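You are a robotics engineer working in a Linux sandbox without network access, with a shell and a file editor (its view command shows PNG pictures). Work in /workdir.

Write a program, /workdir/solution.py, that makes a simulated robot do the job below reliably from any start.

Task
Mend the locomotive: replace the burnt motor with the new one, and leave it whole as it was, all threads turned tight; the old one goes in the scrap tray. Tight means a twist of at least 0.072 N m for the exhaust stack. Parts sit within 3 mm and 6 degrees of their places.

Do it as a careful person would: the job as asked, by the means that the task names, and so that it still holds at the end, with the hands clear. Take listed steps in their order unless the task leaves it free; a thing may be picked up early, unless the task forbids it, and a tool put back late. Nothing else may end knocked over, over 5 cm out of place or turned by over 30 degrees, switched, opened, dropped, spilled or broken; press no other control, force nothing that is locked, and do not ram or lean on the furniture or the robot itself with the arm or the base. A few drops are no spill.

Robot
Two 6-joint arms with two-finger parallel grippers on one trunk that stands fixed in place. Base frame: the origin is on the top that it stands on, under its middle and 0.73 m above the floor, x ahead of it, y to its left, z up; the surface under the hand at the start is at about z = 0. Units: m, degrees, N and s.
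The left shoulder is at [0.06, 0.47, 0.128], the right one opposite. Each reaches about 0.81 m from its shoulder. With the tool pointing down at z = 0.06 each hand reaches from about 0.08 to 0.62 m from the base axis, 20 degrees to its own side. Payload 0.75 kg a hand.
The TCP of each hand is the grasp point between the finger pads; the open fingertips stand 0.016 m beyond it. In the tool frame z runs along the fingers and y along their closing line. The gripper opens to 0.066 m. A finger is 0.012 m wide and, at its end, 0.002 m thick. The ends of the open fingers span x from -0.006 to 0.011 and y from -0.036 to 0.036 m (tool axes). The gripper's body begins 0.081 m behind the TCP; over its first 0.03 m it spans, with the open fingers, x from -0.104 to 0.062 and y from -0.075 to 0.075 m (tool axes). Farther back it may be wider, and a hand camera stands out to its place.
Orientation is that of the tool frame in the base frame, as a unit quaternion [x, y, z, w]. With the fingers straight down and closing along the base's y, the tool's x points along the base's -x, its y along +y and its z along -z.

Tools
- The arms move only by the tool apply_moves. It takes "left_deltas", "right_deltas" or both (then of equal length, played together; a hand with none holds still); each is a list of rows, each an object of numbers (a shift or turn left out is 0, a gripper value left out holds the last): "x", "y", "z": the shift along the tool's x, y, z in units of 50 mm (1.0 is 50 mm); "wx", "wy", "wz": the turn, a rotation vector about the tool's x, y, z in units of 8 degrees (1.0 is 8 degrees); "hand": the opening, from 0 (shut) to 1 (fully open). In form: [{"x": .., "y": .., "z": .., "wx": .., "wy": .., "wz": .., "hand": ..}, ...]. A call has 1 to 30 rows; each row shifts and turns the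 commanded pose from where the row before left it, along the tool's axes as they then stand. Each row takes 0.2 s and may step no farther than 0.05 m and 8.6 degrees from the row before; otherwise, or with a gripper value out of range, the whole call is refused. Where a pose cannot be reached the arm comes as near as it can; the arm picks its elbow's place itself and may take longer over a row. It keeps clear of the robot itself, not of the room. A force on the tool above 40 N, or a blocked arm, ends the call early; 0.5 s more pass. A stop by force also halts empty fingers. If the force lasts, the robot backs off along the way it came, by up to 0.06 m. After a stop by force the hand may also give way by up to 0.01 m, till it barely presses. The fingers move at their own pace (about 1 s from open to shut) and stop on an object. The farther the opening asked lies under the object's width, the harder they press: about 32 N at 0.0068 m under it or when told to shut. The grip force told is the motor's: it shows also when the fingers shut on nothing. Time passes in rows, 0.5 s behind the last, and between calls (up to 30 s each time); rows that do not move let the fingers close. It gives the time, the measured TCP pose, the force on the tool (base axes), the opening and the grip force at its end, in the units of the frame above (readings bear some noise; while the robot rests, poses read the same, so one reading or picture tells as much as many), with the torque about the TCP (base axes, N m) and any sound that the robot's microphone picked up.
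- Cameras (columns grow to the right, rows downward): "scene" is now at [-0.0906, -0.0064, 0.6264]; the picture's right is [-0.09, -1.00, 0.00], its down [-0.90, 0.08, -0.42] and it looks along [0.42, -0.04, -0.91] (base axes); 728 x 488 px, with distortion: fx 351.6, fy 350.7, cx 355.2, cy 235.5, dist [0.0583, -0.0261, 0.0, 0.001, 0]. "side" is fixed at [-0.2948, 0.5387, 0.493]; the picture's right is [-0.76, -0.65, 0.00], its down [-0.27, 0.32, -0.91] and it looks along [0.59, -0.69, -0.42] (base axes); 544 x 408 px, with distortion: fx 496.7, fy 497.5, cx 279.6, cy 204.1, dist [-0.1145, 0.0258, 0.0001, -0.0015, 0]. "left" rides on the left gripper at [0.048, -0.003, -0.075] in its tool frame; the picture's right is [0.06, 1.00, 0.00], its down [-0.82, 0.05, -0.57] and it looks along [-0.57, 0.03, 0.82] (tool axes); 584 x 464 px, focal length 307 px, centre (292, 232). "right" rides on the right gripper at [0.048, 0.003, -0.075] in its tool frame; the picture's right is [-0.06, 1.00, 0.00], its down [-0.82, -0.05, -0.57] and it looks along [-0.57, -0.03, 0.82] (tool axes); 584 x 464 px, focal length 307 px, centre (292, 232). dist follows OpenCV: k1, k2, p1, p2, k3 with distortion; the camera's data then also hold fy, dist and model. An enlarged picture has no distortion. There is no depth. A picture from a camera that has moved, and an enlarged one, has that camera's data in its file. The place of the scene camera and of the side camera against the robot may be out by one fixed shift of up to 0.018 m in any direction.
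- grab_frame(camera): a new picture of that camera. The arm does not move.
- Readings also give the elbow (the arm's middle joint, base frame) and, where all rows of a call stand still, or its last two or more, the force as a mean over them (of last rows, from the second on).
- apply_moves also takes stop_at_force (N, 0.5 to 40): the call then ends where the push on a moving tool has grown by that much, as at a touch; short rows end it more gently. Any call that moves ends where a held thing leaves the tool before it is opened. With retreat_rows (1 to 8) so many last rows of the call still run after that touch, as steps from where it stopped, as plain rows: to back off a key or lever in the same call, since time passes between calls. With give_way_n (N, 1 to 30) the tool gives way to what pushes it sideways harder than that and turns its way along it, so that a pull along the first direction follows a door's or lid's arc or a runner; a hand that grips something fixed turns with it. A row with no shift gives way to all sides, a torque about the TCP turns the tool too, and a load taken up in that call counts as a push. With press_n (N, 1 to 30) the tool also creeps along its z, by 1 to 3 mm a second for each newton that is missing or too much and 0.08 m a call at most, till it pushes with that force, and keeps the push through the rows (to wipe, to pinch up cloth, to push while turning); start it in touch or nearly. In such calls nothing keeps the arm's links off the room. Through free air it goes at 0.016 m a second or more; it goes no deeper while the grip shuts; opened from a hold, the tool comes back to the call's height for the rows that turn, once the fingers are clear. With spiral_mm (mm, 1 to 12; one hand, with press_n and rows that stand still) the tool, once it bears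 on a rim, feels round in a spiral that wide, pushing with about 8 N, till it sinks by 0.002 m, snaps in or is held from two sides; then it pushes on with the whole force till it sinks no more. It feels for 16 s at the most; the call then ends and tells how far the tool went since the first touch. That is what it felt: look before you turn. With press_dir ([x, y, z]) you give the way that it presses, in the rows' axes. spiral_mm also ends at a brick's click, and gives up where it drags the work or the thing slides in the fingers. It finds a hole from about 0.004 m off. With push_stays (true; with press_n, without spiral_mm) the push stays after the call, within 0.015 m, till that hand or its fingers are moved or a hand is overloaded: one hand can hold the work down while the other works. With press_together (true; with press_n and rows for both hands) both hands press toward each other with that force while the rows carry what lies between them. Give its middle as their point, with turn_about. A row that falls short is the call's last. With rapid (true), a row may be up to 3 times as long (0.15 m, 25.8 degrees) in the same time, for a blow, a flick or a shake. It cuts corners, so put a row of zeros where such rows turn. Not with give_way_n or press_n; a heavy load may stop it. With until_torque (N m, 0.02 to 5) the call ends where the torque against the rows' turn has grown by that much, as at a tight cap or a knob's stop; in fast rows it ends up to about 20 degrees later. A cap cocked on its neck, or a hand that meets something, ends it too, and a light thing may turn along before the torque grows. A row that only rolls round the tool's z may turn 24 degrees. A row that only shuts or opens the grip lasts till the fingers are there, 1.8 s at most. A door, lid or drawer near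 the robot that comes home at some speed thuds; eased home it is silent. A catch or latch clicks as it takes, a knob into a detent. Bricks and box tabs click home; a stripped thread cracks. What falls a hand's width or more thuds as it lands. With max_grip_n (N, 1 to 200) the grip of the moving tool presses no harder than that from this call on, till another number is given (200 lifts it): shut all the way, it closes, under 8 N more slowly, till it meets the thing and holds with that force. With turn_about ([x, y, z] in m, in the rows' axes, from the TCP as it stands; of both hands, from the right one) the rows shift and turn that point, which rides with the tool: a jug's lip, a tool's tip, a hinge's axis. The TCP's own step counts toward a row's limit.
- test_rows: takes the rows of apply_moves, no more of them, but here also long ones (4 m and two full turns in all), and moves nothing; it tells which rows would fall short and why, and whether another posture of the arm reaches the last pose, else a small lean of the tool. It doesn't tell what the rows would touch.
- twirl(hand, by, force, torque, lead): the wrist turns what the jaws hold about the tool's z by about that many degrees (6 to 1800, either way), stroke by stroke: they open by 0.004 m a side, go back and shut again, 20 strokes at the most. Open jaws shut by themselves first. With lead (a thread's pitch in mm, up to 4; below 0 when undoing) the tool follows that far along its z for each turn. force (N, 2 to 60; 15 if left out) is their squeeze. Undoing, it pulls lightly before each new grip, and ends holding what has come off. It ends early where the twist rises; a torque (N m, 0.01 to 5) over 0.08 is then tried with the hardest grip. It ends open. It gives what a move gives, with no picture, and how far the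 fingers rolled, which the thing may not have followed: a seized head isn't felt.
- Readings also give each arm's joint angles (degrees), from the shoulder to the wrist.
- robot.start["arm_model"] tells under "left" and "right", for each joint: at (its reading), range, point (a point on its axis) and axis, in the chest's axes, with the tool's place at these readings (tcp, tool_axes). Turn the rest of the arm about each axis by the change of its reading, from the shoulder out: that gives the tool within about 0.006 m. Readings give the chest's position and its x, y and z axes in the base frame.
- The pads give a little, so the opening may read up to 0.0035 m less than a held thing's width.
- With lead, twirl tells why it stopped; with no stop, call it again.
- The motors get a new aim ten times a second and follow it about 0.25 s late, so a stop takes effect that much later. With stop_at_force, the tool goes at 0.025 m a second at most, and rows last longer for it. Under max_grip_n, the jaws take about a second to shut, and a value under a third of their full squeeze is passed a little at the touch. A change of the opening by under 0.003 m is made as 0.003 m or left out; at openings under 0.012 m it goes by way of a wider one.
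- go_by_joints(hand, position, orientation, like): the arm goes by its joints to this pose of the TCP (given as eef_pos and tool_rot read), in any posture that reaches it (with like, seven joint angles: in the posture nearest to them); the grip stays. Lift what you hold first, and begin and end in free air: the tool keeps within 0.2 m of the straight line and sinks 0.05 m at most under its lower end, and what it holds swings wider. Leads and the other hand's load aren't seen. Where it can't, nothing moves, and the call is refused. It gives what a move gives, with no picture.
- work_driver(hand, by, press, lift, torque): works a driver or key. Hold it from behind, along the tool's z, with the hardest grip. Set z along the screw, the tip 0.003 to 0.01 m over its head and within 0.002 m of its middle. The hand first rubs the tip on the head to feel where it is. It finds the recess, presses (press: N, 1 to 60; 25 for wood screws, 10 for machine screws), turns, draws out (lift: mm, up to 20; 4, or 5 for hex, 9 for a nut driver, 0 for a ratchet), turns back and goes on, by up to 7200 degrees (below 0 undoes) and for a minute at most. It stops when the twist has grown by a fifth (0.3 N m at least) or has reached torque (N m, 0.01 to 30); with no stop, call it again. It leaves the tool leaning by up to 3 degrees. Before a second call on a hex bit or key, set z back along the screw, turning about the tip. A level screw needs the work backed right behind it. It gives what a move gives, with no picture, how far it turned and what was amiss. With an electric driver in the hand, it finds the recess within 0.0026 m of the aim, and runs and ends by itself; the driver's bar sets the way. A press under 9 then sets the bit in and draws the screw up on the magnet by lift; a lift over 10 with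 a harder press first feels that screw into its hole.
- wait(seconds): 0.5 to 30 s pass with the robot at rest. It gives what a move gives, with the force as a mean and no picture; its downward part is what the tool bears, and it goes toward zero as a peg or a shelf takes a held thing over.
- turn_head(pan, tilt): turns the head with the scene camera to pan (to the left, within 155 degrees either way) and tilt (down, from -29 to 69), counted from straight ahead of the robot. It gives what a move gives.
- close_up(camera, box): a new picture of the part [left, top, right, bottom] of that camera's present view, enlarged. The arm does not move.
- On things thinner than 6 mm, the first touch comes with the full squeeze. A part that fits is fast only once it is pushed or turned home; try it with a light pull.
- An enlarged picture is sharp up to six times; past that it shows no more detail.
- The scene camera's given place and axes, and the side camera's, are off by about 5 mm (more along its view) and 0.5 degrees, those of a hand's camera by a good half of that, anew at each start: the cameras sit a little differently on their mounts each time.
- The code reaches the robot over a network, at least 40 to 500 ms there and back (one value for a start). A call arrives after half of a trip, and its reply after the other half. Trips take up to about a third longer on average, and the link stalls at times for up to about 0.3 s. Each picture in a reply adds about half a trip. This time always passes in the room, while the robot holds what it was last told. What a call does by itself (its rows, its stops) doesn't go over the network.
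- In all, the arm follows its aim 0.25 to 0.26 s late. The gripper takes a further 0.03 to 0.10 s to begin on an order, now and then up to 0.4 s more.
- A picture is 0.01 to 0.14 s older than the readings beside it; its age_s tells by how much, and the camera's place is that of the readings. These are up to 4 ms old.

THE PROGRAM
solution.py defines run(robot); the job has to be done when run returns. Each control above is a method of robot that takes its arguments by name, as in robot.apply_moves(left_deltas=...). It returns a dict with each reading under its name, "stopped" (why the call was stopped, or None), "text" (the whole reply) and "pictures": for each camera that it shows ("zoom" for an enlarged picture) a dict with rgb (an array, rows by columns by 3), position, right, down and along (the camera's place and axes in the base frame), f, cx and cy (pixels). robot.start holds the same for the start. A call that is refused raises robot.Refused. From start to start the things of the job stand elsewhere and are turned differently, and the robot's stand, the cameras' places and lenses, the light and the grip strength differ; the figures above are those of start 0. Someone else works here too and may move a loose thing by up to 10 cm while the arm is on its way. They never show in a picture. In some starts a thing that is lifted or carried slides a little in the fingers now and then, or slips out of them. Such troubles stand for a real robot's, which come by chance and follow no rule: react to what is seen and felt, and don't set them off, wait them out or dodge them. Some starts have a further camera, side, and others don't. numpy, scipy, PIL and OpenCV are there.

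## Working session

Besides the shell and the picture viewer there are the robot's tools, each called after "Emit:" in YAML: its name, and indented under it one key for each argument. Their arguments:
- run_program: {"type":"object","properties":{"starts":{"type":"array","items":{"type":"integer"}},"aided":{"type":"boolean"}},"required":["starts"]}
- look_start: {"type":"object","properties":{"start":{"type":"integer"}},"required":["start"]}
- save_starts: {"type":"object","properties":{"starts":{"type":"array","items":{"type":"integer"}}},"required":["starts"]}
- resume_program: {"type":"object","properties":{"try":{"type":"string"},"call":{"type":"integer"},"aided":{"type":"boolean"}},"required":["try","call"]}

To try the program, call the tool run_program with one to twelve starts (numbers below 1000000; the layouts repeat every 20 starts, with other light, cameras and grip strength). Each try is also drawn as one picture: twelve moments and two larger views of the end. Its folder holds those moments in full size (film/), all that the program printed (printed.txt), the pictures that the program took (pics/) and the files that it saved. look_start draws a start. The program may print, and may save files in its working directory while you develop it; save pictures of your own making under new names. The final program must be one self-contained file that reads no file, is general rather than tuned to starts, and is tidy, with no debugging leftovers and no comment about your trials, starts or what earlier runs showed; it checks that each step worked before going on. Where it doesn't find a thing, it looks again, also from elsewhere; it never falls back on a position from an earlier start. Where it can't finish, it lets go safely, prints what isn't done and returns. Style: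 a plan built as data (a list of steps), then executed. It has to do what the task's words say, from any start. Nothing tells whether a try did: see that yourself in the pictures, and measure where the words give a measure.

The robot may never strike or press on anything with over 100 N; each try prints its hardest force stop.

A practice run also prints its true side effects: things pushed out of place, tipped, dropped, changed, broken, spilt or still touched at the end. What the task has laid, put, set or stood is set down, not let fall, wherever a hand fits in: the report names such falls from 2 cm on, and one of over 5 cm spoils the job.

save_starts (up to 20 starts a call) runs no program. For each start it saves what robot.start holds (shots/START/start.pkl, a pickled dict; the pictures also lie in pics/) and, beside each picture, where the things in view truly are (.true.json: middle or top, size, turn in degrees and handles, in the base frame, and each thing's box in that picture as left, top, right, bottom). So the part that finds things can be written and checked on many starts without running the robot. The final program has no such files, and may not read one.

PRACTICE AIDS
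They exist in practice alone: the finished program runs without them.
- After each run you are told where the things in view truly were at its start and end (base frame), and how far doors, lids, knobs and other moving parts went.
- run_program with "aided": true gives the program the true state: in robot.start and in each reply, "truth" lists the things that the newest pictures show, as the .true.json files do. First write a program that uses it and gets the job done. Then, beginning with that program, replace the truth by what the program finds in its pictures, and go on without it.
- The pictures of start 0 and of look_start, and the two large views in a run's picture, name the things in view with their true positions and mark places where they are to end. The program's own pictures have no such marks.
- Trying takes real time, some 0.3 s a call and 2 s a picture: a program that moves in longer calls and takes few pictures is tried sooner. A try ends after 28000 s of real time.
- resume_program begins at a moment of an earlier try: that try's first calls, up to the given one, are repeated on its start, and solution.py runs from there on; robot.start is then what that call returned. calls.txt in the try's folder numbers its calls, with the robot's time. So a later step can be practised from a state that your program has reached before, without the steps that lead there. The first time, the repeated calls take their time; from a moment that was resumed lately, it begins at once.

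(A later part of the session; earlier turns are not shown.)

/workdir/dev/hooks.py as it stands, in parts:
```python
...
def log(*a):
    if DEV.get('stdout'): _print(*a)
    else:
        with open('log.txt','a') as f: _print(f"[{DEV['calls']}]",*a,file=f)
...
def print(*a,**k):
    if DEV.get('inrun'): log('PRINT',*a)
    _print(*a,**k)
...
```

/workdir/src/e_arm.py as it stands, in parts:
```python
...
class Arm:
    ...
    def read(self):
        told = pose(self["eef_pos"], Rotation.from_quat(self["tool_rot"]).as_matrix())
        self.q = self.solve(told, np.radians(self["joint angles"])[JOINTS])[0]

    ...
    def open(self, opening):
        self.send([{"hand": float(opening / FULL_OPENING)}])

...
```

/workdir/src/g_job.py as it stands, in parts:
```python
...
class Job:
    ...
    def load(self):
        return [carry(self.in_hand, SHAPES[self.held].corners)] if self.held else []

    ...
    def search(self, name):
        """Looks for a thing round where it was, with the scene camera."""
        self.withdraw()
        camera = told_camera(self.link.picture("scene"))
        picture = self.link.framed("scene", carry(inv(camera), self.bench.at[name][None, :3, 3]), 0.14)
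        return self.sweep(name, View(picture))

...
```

View /workdir/runs/033_start8/film.png

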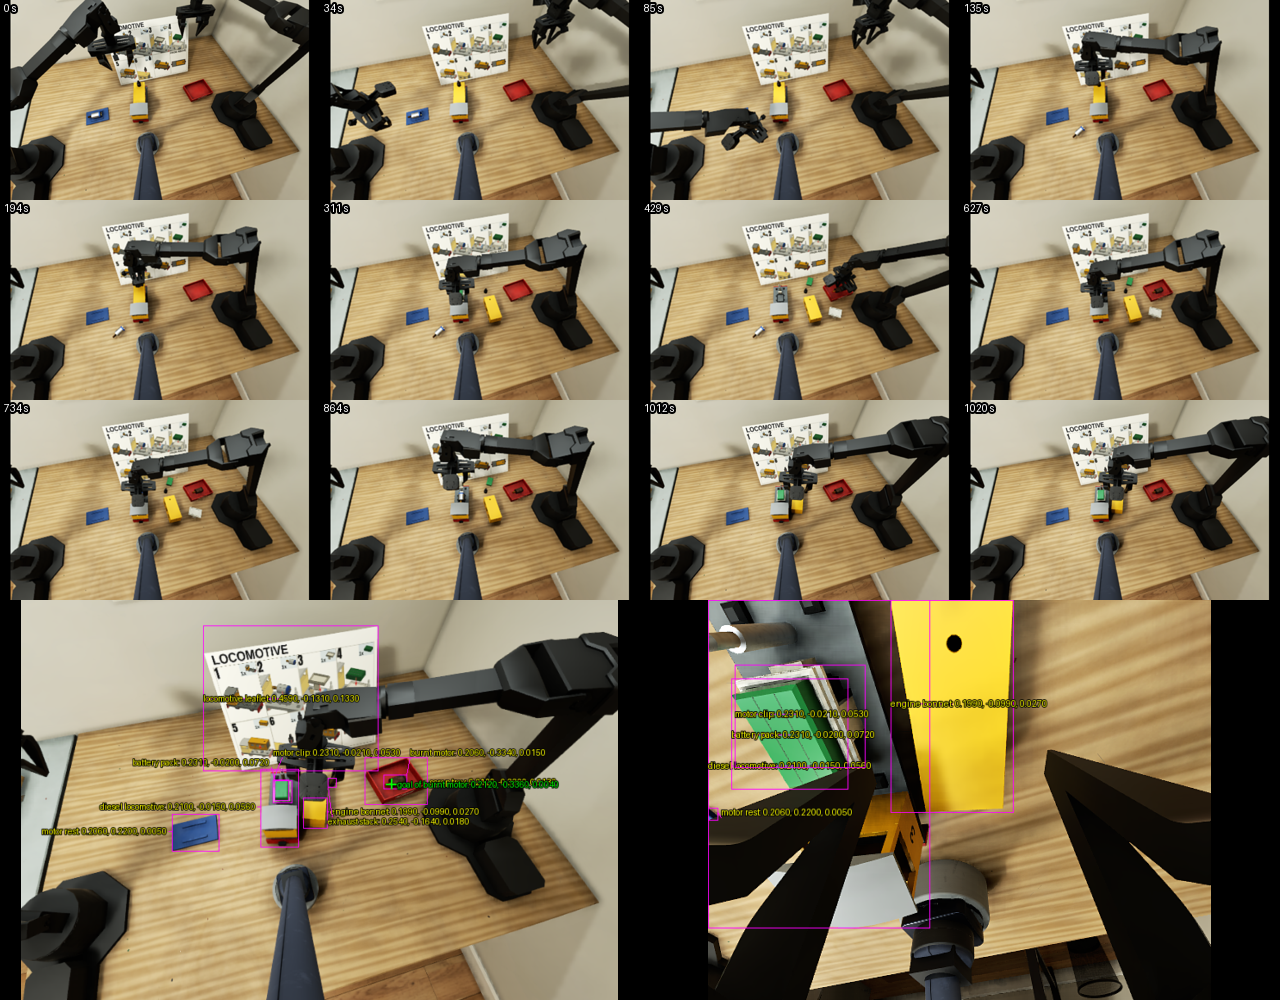

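```bash
cd /workdir; for p in "2 187 194" "7 141 147" "8 499 506"; do set -- $p; echo start $1; awk -v a=$2 -v b=$3 '$1>=a && $1<=b' runs/033_start$1/trace.txt | cut -c1-210; done
python3 - <<'E'
import re,glob,collections
st=collections.defaultdict(list)
for f in sorted(glob.glob('/workdir/runs/033*/log.txt')+glob.glob('/workdir/runs/029*/log.txt')):
    step=None
    for l in open(f):
        m=re.search(r'STEP (\d+)',l)
        if m: step=int(m[1])
        m=re.search(r'over_seat (-?[\d.]+)',l)
        if m and step>=7: st[step].append(f"{f.split('start')[1].split('/')[0]}:{m[1]}")
        m=re.search(r'L\d+ l (\w+) .*d=\[([^\]]*)\]',l)
for k,v in st.items(): print(k,' '.join(v))
E
python3 -c "
import pickle;s=pickle.load(open('/workdir/runs/033_start8/S0.pkl','rb'))['start'];print(s['arm_model']['right'])"
```

```text
start 2
187 apply 1 r 376.7 [194.6 -96.6  63.3] F [-0.4, -3.4, -1.2] T [0.2, -0.09, -0.03] w 0.04 0.1 q [ 69.1  16.3 100.8   2.2  66.2 -44.3] aim [ 69.5  15.4 101.4   2.6  66.  -44.5]  
188 apply 2 r 378.4 [194.1 -96.6  63.5] F [-1.1, -3.2, 0.6] T [0.17, -0.11, 0.0] w 0.027 19.1 q [ 69.3  16.3 100.8   2.   66.3 -44.1] aim [ 69.5  15.4 101.4   2.6  66.  -44.5]  
189 apply 8 r 380.6 [194.  -96.9  70.1] F [0.5, 1.6, -2.7] T [-0.15, 0.08, -0.03] w 0.027 19.5 q [ 69.3  16.1  99.8   1.9  68.2 -44.2] aim [ 69.3  14.7 100.    2.4  68.1 -44.3] burnt motor T[187 -82  56]y-72t1
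190 apply 8 r 382.8 [194.2 -96.4  85. ] F [1.1, 1.6, -1.5] T [-0.14, 0.1, -0.06] w 0.027 19.0 q [ 69.3  15.3  97.8   1.9  71.4 -44.2] aim [ 69.3  13.8  98.1   2.4  71.5 -44.5] burnt motor T[187 -81  71]y-72t1
192 apply 16 r 387.1 [ 178.6 -182.   155. ] F [1.0, 1.1, 0.2] T [-0.08, 0.04, -0.04] w 0.0 25.3 q [ 66.4  -4.9 109.9   1.9  78.5 -40.2] aim [ 51.8 -36.  134.6   2.6  83.7 -42.6] burnt motor T[  53 -143   14]y78
193 wait 0 r 388.9 [ 178.6 -182.   155. ] F [0.5, 1.1, 1.1] T [-0.09, 0.05, 0.0] w 0.0 25.9 q [ 66.4  -4.9 109.9   1.9  78.5 -40.2] aim [ 66.4  -4.8 109.8   1.9  78.6 -40.3] burnt motor T[  53 -143   14]y78t36
194 apply 1 r 389.7 [ 177.2 -182.1  155.1] F [0.8, 2.6, -2.5] T [0.19, -0.14, 0.01] w 0.0 25.3 q [ 66.4  -4.9 110.    2.3  78.6 -40.2] aim [ 66.4  -6.  110.1   2.4  78.6 -40.5]  
start 7
142 apply 11 r 320.3 [205.8 -63.1  88.8] F [-1.3, -3.5, -1.4] T [-0.1, -0.02, 0.0] w 0.0481 0.1 q [70.1 16.4 95.2  0.5 65.1  9.7] aim [69.8 15.5 95.4  1.3 64.9  9.3]  
143 apply 2 r 322.4 [205.9 -62.7  89.1] F [-0.9, -2.9, 0.2] T [-0.04, -0.04, 0.02] w 0.0311 18.0 q [70.1 16.4 95.2  0.5 65.   9.7] aim [69.8 15.5 95.4  1.3 64.9  9.3]  
144 apply 8 r 324.8 [205.4 -63.1  97.8] F [1.4, 4.1, 0.0] T [-0.21, 0.0, -0.02] w 0.0311 17.5 q [70.1 15.8 94.3  0.6 66.7  9.7] aim [69.8 14.7 94.3  1.3 66.7  9.3] battery pack T[210 -76  81]y-120t0
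145 apply 8 r 327.2 [204.9 -62.4 116.6] F [-1.5, -2.6, -1.5] T [0.22, -0.08, 0.0] w 0.0 0.0 q [70.2 14.8 92.1  0.6 69.9  9.9] aim [69.9 13.6 92.2  1.3 70.   9.4] battery pack T[210 -76  72]y-120t0
146 wait 0 r 329.1 [204.9 -62.4 116.7] F [-1.0, -2.6, -0.1] T [0.19, -0.08, 0.02] w 0.0 24.3 q [70.2 14.8 92.1  0.6 70.   9.9] aim [70.1 14.8 92.1  0.7 69.9  9.8] battery pack T[210 -76  72]y-120t0
147 apply 1 r 330.1 [203.9 -62.3 116.7] F [-1.4, -0.5, -2.2] T [0.06, -0.06, 0.0] w 0.0 24.2 q [70.  14.7 92.1  1.1 70.   9.6] aim [69.9 13.8 92.2  1.5 69.8  9.5]  
start 8
499 apply 11 r 987.5 [ 132.4 -151.9   43.7] F [-0.4, 0.7, -2.0] T [0.21, 0.01, -0.03] w 0.0661 0.0 q [  78.4    4.5  122.2   -2.5   52.6 -105.7] aim [  78.9    3.7  121.9   -2.2   52.8 -105.5]  
500 apply 2 r 989.0 [ 132.7 -151.8   43.8] F [0.7, 2.4, -0.1] T [-0.23, 0.12, -0.05] w 0.0554 21.5 q [  78.3    4.5  122.2   -2.5   52.5 -105.9] aim [  78.9    3.7  121.9   -2.2   52.8 -105.5]  
501 apply 8 r 991.3 [ 133.5 -150.7   57.3] F [0.8, 2.1, -0.3] T [-0.2, 0.1, -0.02] w 0.0554 21.6 q [  78.3    2.9  121.1   -2.6   54.8 -105.9] aim [  78.8    2.3  121.1   -2.2   55.  -105.6] engine bonnet T[ 13
502 apply 8 r 993.6 [ 134.3 -151.    79.2] F [-0.2, 1.3, -1.3] T [-0.12, 0.08, -0.01] w 0.0554 22.1 q [  78.3    0.5  119.2   -2.8   58.9 -105.9] aim [  78.9   -0.1  119.    -2.4   59.1 -105.5] engine bonnet T[
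504 apply 10 r 998.0 [ 214.9 -114.8  178.7] F [-0.2, -1.6, -2.2] T [0.12, -0.07, 0.01] w 0.0157 0.1 q [  67.7    5.7   92.5   -2.4   81.4 -104.6] aim [  68.1    4.8   92.2   -2.4   81.6 -104. ] engine bonnet T[
505 wait 0 r 999.7 [ 215.  -114.7  178.8] F [-1.2, -1.7, -0.8] T [0.15, -0.07, 0.02] w 0.0 14.3 q [  67.6    5.7   92.4   -2.4   81.4 -104.6] aim [  67.7    5.6   92.5   -2.5   81.4 -104.7] engine bonnet T[199 
506 apply 1 r 1000.6 [ 212.5 -114.1  179. ] F [1.0, 3.3, -1.7] T [-0.07, -0.09, 0.01] w 0.0 15.3 q [  68.     5.7   92.4   -2.3   81.5 -104.4] aim [  68.2    4.9   92.2   -2.1   81.6 -104.3]  
7 3:-0.3 4:0.6 1:3.8 1:0.4 10:1.7 11:0.2 13:2.2 14:0.7 15:0.2 5:0.4 6:-0.2 7:1.5 8:3.0 8:3.4 8:2.7 8:3.6 8:2.4 8:2.3 8:2.2 8:3.7 8:2.0 9:0.5
8 3:0.6 4:0.9 1:6.5 1:0.7 10:1.5 11:0.9 13:1.3 14:6.1 14:1.0 15:5.4 15:0.4 5:0.9 6:0.5 8:0.6 9:0.9
9 3:-0.1 4:0.4 1:0.1 10:0.1 11:0.1 13:0.1 14:0.1 15:-0.3 5:-0.3 6:-0.2 8:0.0 9:-0.1
10 3:-0.1 4:-0.1 1:0.3 10:-0.1 11:-0.3 13:-2.2 14:-0.1 15:-0.1 5:-0.5 6:-0.4 9:0.4
11 3:2.6 4:2.3 1:3.6 10:3.0 11:3.1 13:3.3 14:2.9 15:3.7 5:3.3 6:3.6 9:3.4
{'at': [25.96, 3.65, 0.0, 82.47, -0.07, 94.67, 25.71], 'range': [[-175.0, 175.0], [-104.0, 70.0], [0.0, 0.0], [2.0, 178.0], [-175.0, 175.0], [-105.0, 126.0], [-175.0, 175.0]], 'point': [[0.06, -0.47, -0.048], [0.06, -0.47, 0.0], [0.06, -0.47, 0.0], [0.1306, -0.4356, 0.2956], [0.31, -0.3483, 0.3091], [0.3997, -0.3046, 0.3159], [0.3985, -0.3053, 0.2112]], 'axis': [[0.0, 0.0, 1.0], [-0.4378, 0.8991, 0.0], [0.0, 0.0, 0.0], [-0.4378, 0.8991, 0.0], [0.897, 0.4368, 0.0676], [-0.4377, 0.8991, -0.0012], [-0.0119, -0.0072, -0.9999]], 'slides': [False, False, False, False, False, False, False], 'tcp': [0.3974, -0.306, 0.1162], 'tool_axes': [[-0.9999, -0.0035, 0.0112], [-0.0036, 1.0, -0.0071], [-0.0111, -0.0072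, -0.9999]]}
```

```bash
cd /workdir; python3 - <<'E'
import re,glob,numpy as np
for f in sorted(glob.glob('/workdir/runs/033*/log.txt')+glob.glob('/workdir/runs/029*/log.txt')):
    L=open(f).read().split('\n'); ctx=''
    for i,l in enumerate(L):
        m=re.match(r'\[(\d+)\]\s+L\d+ l (\w+) s=([\d.]+) c=([\d.]+).*d=\[([^\]]*)\]',l)
        if m and i+1<len(L):
            n=re.match(r'\[(\d+)\]\s+L\d+ l (\w+) s=([\d.]+) c=([\d.]+).*d=\[([^\]]*)\]',L[i+1])
            if n and n[1]==m[1] and n[2]==m[2]:
                d=np.array(n[5].split(),float)
                if (abs(d)>[1.8,1,1.8,2,2,2]).any(): print(f.split('/')[-2],l[:110],'|',d,n[3])
E
sed -n '/STEP 6/,/STEP 8/p' runs/033_start5/log.txt | cut -c1-170 | head -40; sed -n '/STEP 10/,/STEP 11/p' runs/033_start14/log.txt | cut -c1-170 | head -50
```

```text
029_start0 [111]    L026 l stack s=0.84 c=0.89 v=0.77 d=[-0.   0.1 -3.1  0.3  1.  -0. ] T[245 -96 150]y-138t2 | [-0.2  0.1 -3.4  0.2  0.7  0. ] 0.86
029_start4 [112]    L026 l stack s=0.85 c=0.80 v=0.78 d=[-0.8  0.  -2.8  0.5  1.   0. ] T[ 293 -134  145]y-101t1 | [-0.9  0.  -3.4  0.5  0.6 -0. ] 0.91
033_start1 [241]    L056 l motor s=0.96 c=0.59 v=0.80 d=[-0.4 -0.   0.2 -0.   2.4  0. ] T[165 -69  56]y-85t3 | [-0.4 -0.   0.2 -0.   2.4  0. ] 0.96
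033_start10 [107]    L025 l stack s=0.68 c=0.93 v=0.77 d=[ 0.3  0.1 -2.8  0.3  1.  -0. ] T[ 292 -138  145]y156t1 | [ 0.1  0.1 -3.4  0.3  0.6 -0. ] 0.70
033_start14 [110]    L026 l stack s=0.76 c=0.88 v=0.80 d=[ 0.2  0.1 -2.9  0.4  0.5 -0. ] T[159 -31 147]y145t1 | [ 0.   0.1 -3.5  0.4  0.1 -0. ] 0.79
033_start14 [225]    L049 l motor s=0.86 c=0.50 v=0.80 d=[-1.9  0.1  0.8  0.3  0.3 -0.1] T[128  94  41]y-60t1 | [-1.9  0.1  0.8  0.3  0.3 -0.1] 0.87
033_start5 [263]    L061 l clip s=0.84 c=0.97 v=0.78 d=[ 0.2  0.  -2.5  0.1 -0.4 -0.1] T[162 -94  78]y-80t1 | [ 0.1  0.  -2.5  0.1 -0.4 -0.1] 0.84
033_start5 [301]    L074 l pack s=0.99 c=0.93 v=0.94 d=[ 0.1  0.  -4.1  0.  -1.3 -0.1] T[162 -97 100]y-80t1 | [ 0.1  0.  -4.2  0.  -1.2 -0.1] 0.99
033_start6 [99]    L025 l stack s=0.88 c=0.90 v=0.78 d=[-0.3  0.1 -2.2  0.1  1.  -0. ] T[ 242 -122  144]y-137t0 | [-0.4  0.1 -2.5  0.   0.8 -0. ] 0.86
033_start7 [102]    L025 l stack s=0.88 c=0.92 v=0.76 d=[ 0.5  0.1 -2.1 -0.2  0.9  0. ] T[ 188 -115  144]y175t0 | [ 0.5  0.1 -2.4 -0.2  0.7  0. ] 0.90
033_start8 [410]    L101 l clip s=0.77 c=0.96 v=0.78 d=[ 0.3 -0.1 -5.  -0.1 -0.7  0.3] T[230 -18  77]y-13t1 | [ 0.3 -0.1 -5.  -0.1 -0.7  0.3] 0.78
[171] === STEP 6 put the burnt motor in the scrap tray sim 347.1 real 611 pics 32
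[171]   find right locomotive
[173]    L039 l locomot s=0.81 c=0.78 v=0.61 d=[ 0.  -0.  -0.3  0.1  0.1  0.1] T[159 -75  56]y-79t0
[173]   reach_for right burnt motor
[175]    L040 l locomot s=0.80 c=0.70 v=0.54 d=[ 0.3 -0.   0.1  0.   0.1 -0. ] T[159 -75  56]y-79t0
[179]    settle 3 [-0.1 -0.2  0.   0.   0.1 -0.1]
[180]    shut 0.027 20.0
[181]   lift right
[183]    L041 l motor s=0.75 c=1.00 v=0.80 d=[-0.2  0.   0.2 -0.2  0.1 -0.1] T[163 -90  72]y-79t2
[183]    L042 l motor s=0.75 c=1.00 v=0.80 d=[-0.2  0.   0.2 -0.2  0.1 -0.1] T[163 -90  72]y-79t2
[183]   find right scrap tray
[185]    L043 l tray s=0.55 c=0.94 v=0.36 d=[-7.6 -3.6 -3.3  0.3  1.3  0. ] T[ 185 -319   13]y-62t0
[199]    lower None 33.4/2 31.7/3 31.5/9 29.5/11 29.3/15 28.2/16 26.8/18 26.3/20 23.7/20 21.4/21 21.3/27 21.2/35
[199]   release right
[201] MOVED scrap tray [0.185, -0.319, 0.013] -62.0 -> [0.19, -0.317, 0.013] -62.0 0
[202]   find right burnt motor
[204]    L044 l motor s=0.85 c=0.98 v=0.88 d=[-0.7  5.3  8.2  0.6  1.2  0.1] T[ 185 -314   15]y-62t0
[204] === STEP 7 fit the new motor sim 401.8 real 695 pics 37
[204]   find right new motor
[206]    L045 l motor s=0.94 c=0.46 v=0.89 d=[ 2.7  1.1 -2.5 -0.2  0.1  0.2] T[110 122  11]y-60t0
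[206]   reach_for right new motor
[208]    L046 l motor s=0.92 c=0.48 v=0.86 d=[-0.6  0.5  0.  -0.1 -0.   0.1] T[110 122  11]y-60t0
[218]    settle 9 [ 0.5 -1.1 -0.  -0.1  0.3 -0. ]
[219]    shut 0.027 20.0
[220]   lift right
[220] PRINT Trying to fit the new motor: the right hand cannot reach that far.
[220]   recover right
[221]   offer right
[221]   find right locomotive
[223]    L047 l locomot s=0.76 c=0.97 v=0.25 d=[-0.5 -0.4 -0.3  0.   0.1  0. ] T[159 -75  56]y-79t0
[225]    L048 l motor s=0.91 c=0.58 v=0.82 d=[-0.2  0.1  0.1  0.3  0.1  0.5] T[161 -88  81]y-79t1
[225]    L049 l motor s=0.91 c=0.58 v=0.82 d=[-0.2  0.1  0.1  0.3  0.1  0.5] T[161 -88  81]y-79t1
[225]    L050 l locomot s=0.73 c=0.73 v=0.25 d=[ 0.3  0.3  0.1 -0.1  0.1  0. ] T[159 -75  56]y-79t0
[227]    L051 l motor s=0.95 c=0.58 v=0.82 d=[-0.   0.  -0.   0.1  0.   0. ] T[162 -91  60]y-80t1
[227]    L052 l motor s=0.95 c=0.58 v=0.82 d=[-0.   0.  -0.   0.1  0.   0. ] T[162 -91  60]y-80t1
[227]    L053 l locomot s=0.72 c=0.54 v=0.25 d=[-0.1  0.2  0.3  0.1 -0.  -0.1] T[159 -75  56]y-79t0
[234]    settle 7 [-0.3  0.3  0.5  0.1 -0.1  0.1]
[243]    lower None 69.3/0 68.6/3 66.1/1 64.6/2 63.0/4 62.8/6 62.8/9 62.8/13
[243]    over_seat 0.4 [ 0.7 -0.9  0.4 -0.2 -0.4 -0.1]
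[243]   release right
[331] === STEP 10 fit the bonnet sim 636.6 real 1060 pics 61
[331]   find right engine bonnet
[333]    L089 l bonnet s=0.22 c=0.36 v=0.93 BAD d=[ 0.9 34.8  0.3  0.2  0.1  0. ] T[ 164 -203   27]y-148t0
[334]    L090 s bonnet s=0.89 c=0.88 v=0.40 d=[ 161.8 -210.8    0.8    0.2   -0.  -150. ] T[ 164 -203   27]y-148t0
[336]    L091 l bonnet s=0.91 c=0.78 v=0.90 d=[-1.2  0.1 -0.5  0.   0.1  0.1] T[ 164 -203   27]y-148t0
[336]   reach_for right engine bonnet
[338]    L092 l bonnet s=0.89 c=0.96 v=0.77 d=[-0.3 -0.3 -0.3  0.1  0.1 -0.1] T[ 164 -203   27]y-148t0
[344]    settle 5 [ 0.7 -0.8  1.2  0.  -0.  -0.1]
[345]    shut 0.0554 21.8
[346]   lift right
[348]    L093 l bonnet s=0.89 c=0.95 v=0.74 d=[ 0.  -0.   0.3 -0.  -0.   0. ] T[ 164 -200   57]y-149t0
[348]    L094 l bonnet s=0.89 c=0.95 v=0.74 d=[ 0.  -0.   0.3 -0.  -0.   0. ] T[ 164 -200   57]y-149t0
[348]   offer right
[348]   find right locomotive
[350]    L095 l locomot s=0.75 c=0.77 v=0.14 d=[-1.7 -0.9  1.3  0.2  0.1  0.3] T[219   0  56]y-155t0
[352]    settle 1 [ 1.5 -0.   1.5  0.3  0.5  0. ]
[354]    L096 l bonnet s=0.88 c=0.94 v=0.73 d=[ 0.9  0.2  0.1  0.2  0.1 -0. ] T[196 -12 114]y-155t0
[354]    L097 l bonnet s=0.88 c=0.94 v=0.74 d=[ 0.9  0.2  0.1  0.2  0.1 -0. ] T[196 -12 114]y-155t0
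[354]    L098 l locomot s=0.46 c=0.23 v=0.00 BAD d=[ 0.1 -0.1 -0.1 -0.  -0.   0. ] T[219   0  56]y-155t0
[354] PRINT Trying to fit the bonnet: the locomotive is not where it was.
[354]   recover right
[355]   offer right
[355]   find right locomotive
[357]    L099 l locomot s=0.78 c=0.65 v=0.14 d=[ 1.4  0.7 -0.3 -0.1 -0.1 -0.2] T[219   0  56]y-155t0
[359]    settle 1 [ 1.1 -1.  -2.6  0.1  0.2 -0.3]
[361]    L100 l bonnet s=0.89 c=0.94 v=0.73 d=[ 0.1 -0.   0.1 -0.1 -0.1  0. ] T[195 -11 111]y-155t0
[361]    L101 l bonnet s=0.89 c=0.94 v=0.73 d=[ 0.  -0.   0.1 -0.1 -0.1  0. ] T[195 -11 111]y-155t0
[361]    L102 l locomot s=0.96 c=1.00 v=0.01 d=[ 1.   0.1 -0.7  0.  -0.1 -0. ] T[219   0  56]y-155t0
[365]    settle 4 [ 1.   0.4  2.1  0.4  0.2 -0.2]
[367]    L103 l bonnet s=0.87 c=0.97 v=0.74 d=[-1.3 -0.  -0.1 -0.   0.1 -0. ] T[195 -12  78]y-155t0
[367]    L104 l bonnet s=0.87 c=0.97 v=0.75 d=[-1.3 -0.  -0.1 -0.   0.  -0.1] T[195 -12  78]y-155t0
[367]    L105 l locomot s=0.90 c=0.95 v=0.03 d=[ 0.1 -0.3 -0.2  0.1  0.   0.1] T[219   0  56]y-155t0
[368]    settle 1 [-0.2 -0.  -1.3  0.2  0.3  0.3]
[380]    lower None 92.2/1 92.0/1 89.1/1 85.7/-1 85.2/2 83.1/0 82.5/2 80.9/0 80.9/3 80.2/6 80.1/10
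[380]    over_seat -0.1 [-0.5 -0.1 -0.1  0.5 -0.8 -0.2]
[380]   release right
[383]   confirm right engine bonnet
[385]    L106 l locomot s=0.92 c=0.87 v=0.08 d=[-0.6  0.2 -0.1  0.1  0.2 -0.1] T[219   0  56]y-155t0
[385]    L107 l bonnet s=0.98 c=0.71 v=0.75 d=[-0.   0.1  0.5  0.3  0.3 -0.1] T[196 -11  65]y-155t0
[385] === STEP 11 screw the exhaust stack on tight sim 729.4 real 1207 pics 72
```

```bash
cd /workdir; ls; wc -l src/*.py dev/*.py; cat src/a_geom.py src/b_shape.py
```

```text
__pycache__
dev
ls_starts.py
pics
runs
shots
solution.py
src
start0
    91 src/a_geom.py
   110 src/b_shape.py
   238 src/c_vision.py
   107 src/d_things.py
   329 src/e_arm.py
    68 src/f_bench.py
   530 src/g_job.py
    66 dev/base0.py
    46 dev/bun.py
    26 dev/e1.py
    11 dev/e2.py
    16 dev/e3.py
    20 dev/e4.py
    23 dev/e5.py
    29 dev/geo.py
   140 dev/hooks.py
    20 dev/kin0.py
     5 dev/lib.py
     8 dev/lv.py
    11 dev/mont.py
     8 dev/plot.py
     1 dev/r.py
    13 dev/rob.py
    19 dev/t1.py
    13 dev/t10.py
    13 dev/t11.py
    14 dev/t12.py
    15 dev/t13.py
    20 dev/t14.py
    45 dev/t15.py
    12 dev/t16.py
    22 dev/t17.py
    11 dev/t18.py
    13 dev/t19.py
    11 dev/t2.py
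    14 dev/t20.py
    22 dev/t21.py
    11 dev/t22.py
     7 dev/t23.py
    16 dev/t24.py
    16 dev/t25.py
    13 dev/t26.py
    11 dev/t27.py
     7 dev/t28.py
    21 dev/t3.py
    23 dev/t4.py
    20 dev/t5.py
    17 dev/t6.py
    10 dev/t7.py
    15 dev/t8.py
    35 dev/t9.py
   159 dev/vis0.py
    23 dev/x.py
    26 dev/x1.py
    22 dev/x2.py
    31 dev/x3.py
    26 dev/x4.py
    15 dev/x5.py
    24 dev/x6.py
    22 dev/x7.py
    16 dev/x8.py
     6 dev/x9.py
    37 dev/xlib.py
  2789 total
"""Mends the toy locomotive: strips it, swaps the motor and builds it up again.

Things are found by fitting wire models to the pictures. Lengths are in metres and angles in
degrees, except that the models are drawn in millimetres and joints are held in radians.
"""
from collections import namedtuple
from functools import cache, cached_property
from itertools import product

import cv2
import numpy as np
from numpy.linalg import inv, norm
from scipy.ndimage import grey_opening
from scipy.optimize import least_squares
from scipy.spatial import ConvexHull
from scipy.spatial.transform import Rotation

MM = 0.001


class Trouble(Exception):
    """A step did not work."""


# ---------------------------------------------------------------------------------- poses

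def pose(place=(0, 0, 0), turn=None):
    T = np.eye(4)
    T[:3, 3] = place
    if turn is not None:
        T[:3, :3] = turn
    return T


def spin(axes, degrees):
    return Rotation.from_euler(axes, degrees, degrees=True).as_matrix()


def pointing_down(yaw):
    """The tool's axes, fingers down, with its camera looking toward the heading yaw."""
    return spin("z", yaw) @ np.diag([-1.0, 1.0, -1.0])


def twist(v):
    return pose(v[:3], Rotation.from_rotvec(v[3:]).as_matrix())


def untwist(T):
    return np.r_[T[:3, 3], Rotation.from_matrix(T[:3, :3]).as_rotvec()]


def carry(T, points):
    return np.asarray(points, float) @ T[:3, :3].T + T[:3, 3]


def shifted(T, x=0.0, y=0.0, z=0.0):
    return pose([x, y, z]) @ T


def heading(T):
    return np.degrees(np.arctan2(T[1, 0], T[0, 0]))


def lean(T):
    return np.degrees(np.arccos(np.clip(T[2, 2], -1, 1)))


def level(T):
    return pose(T[:3, 3], spin("z", heading(T)))


def wrap(degrees):
    return (degrees + 180) % 360 - 180


def gap(A, B):
    """The distance and the angle between two poses."""
    v = untwist(inv(A) @ B)
    return norm(v[:3]), np.degrees(norm(v[3:]))


def blend(A, B, t):
    turn = Rotation.from_matrix(A[:3, :3].T @ B[:3, :3]).as_rotvec()
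    return pose(A[:3, 3] + t * (B[:3, 3] - A[:3, 3]), A[:3, :3] @ Rotation.from_rotvec(t * turn).as_matrix())


def spread(xy, z, tilt, yaw):
    """How unsure a pose is, from millimetres and degrees."""
    return np.r_[np.array([xy, xy, z]) * MM, np.radians([tilt, tilt, yaw])]


# --------------------------------------------------------------------------------- models

def box(x0, x1, y0, y1, z0, z1):
    return np.array([[x, y, z] for x in (x0, x1) for y in (y0, y1) for z in (z0, z1)], float)


def bevelled(x0, x1, y0, y1, z0, z1, bevel):
    return np.vstack([box(x0, x1, y0, y1, z0, z1 - bevel), box(x0 + bevel, x1 - bevel, y0 + bevel, y1 - bevel, z1, z1)[::2]])


def lathe(x, *rings, sides=24):
    """An upright solid of revolution at x, from (radius, z) rings."""
    a = np.arange(sides) * 2 * np.pi / sides
    return np.vstack([np.c_[x + r * np.cos(a), r * np.sin(a), np.full(sides, z)] for r, z in rings])


def prism(x0, x1, outline):
    return np.array([[x, y, z] for x in (x0, x1) for y, z in outline], float)


def both_sides(*solids):
    return [points * [1, side, 1] for points in solids for side in (1, -1)]


def both_ends(*solids):
    return [points * [end, 1, 1] for points in solids for end in (1, -1)]


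def coloured(colour, solids, at=(0, 0, 0)):
    return [(colour, points + at) for points in solids]


class Shape:
    """A rigid thing: (colour, corners) of convex solids, and lines. A solid without a colour only hides."""

    def __init__(self, solids, lines=()):
        self.solids, self.lines = solids, lines
        self.corners = np.vstack([points for _, points in solids] + list(lines)) * MM
        planes, edges, first, base = [], [], [], 0
        facets, paint = [np.zeros((0, 3, 3))], []
        for colour, points in solids:
            hull = ConvexHull(points * MM)
            _, kept, face = np.unique(np.round(hull.equations * [1, 1, 1, 100], 4) + 0.0, axis=0,
                                      return_index=True, return_inverse=True)
            face = face.ravel() + len(planes)
            first.append(len(planes))
            planes.extend(hull.equations[kept])
            if colour:
                facets.append(hull.points[hull.simplices])
                paint += [colour] * len(face)
                edges += [(*np.delete(hull.simplices[i], j) + base, face[i], face[k])
                          for (i, j), k in np.ndenumerate(hull.neighbors) if k > i and face[k] != face[i]]
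            base += len(points)
        for points in lines:
            edges += [(base + i, base + i + 1, -1, -1) for i in range(len(points) - 1)]
            base += len(points)
        self.planes, self.first = np.reshape(planes, (-1, 4)), first
        self.edges = np.array(edges, int).reshape(-1, 4)
        normals = np.vstack([self.planes[:, :3], [0, 0, 0]])
        self.sharp = (normals[self.edges[:, 2]] * normals[self.edges[:, 3]]).sum(1) < np.cos(np.radians(28))
        self.facets, self.paint = np.vstack(facets), np.array(paint)
        self.middle = (self.corners.min(0) + self.corners.max(0)) / 2

    @cached_property
    def skin(self):
        """Enough points on the shape to keep clear of it by."""
        return np.vstack([self.face_points(int(norm(np.ptp(self.corners, axis=0)) * 1200))[0],
                          self.corners[ConvexHull(self.corners).vertices]])

    def hides(self, eye, points, margin=-0.15 * MM):
        """Which of the points lie behind the shape, seen from the eye."""
        if not self.first:
            return np.zeros(len(points), bool)
        height = self.planes[:, :3] @ eye + self.planes[:, 3] - margin
        rate = (points - eye) @ self.planes[:, :3].T + 1e-12
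        t = -height / rate
        enter = np.maximum.reduceat(np.where(rate < 0, t, 0), self.first, axis=1)
        leave = np.minimum.reduceat(np.where(rate > 0, t, 1), self.first, axis=1)
        return (np.maximum(enter, 0) < np.minimum(leave, 1)).any(1)

    def edge_points(self, eye, step):
        """Points and directions on the edges that face the eye, about step radians apart."""
        front = np.r_[self.planes[:, :3] @ eye + self.planes[:, 3] > 0, True]
        a, b = front[self.edges[:, 2]], front[self.edges[:, 3]]
        edges = self.edges[(a != b) | (a & b & self.sharp)]
        A, B = self.corners[edges[:, 0]], self.corners[edges[:, 1]]
        length = norm(unit(A - eye) - unit(B - eye), axis=1) / step + 1e-9
        ends = np.cumsum(length)
        u = np.arange(0.5, length.sum())
        k = np.searchsorted(ends, u)
        return B[k] + (A - B)[k] * ((ends[k] - u) / length[k])[:, None], unit(B - A)[k]

    def face_points(self, count):
        """Points strewn over the faces, with their colours."""
        rng = np.random.default_rng(0)
        area = norm(np.cross(self.facets[:, 1] - self.facets[:, 0], self.facets[:, 2] - self.facets[:, 0]), axis=1)
        k = rng.choice(len(area), count, p=area / area.sum())
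        return np.einsum("ij,ijk->ik", rng.dirichlet([1, 1, 1], count), self.facets[k]), self.paint[k]


def joined(placed):
    """One shape from (shape, pose) pairs."""
    return Shape([(colour, carry(T, points * MM) / MM) for shape, T in placed for colour, points in shape.solids],
                 [carry(T, points * MM) / MM for shape, T in placed for points in shape.lines])


def unit(v):
    return v / (norm(v, axis=-1, keepdims=True) + 1e-12)
```

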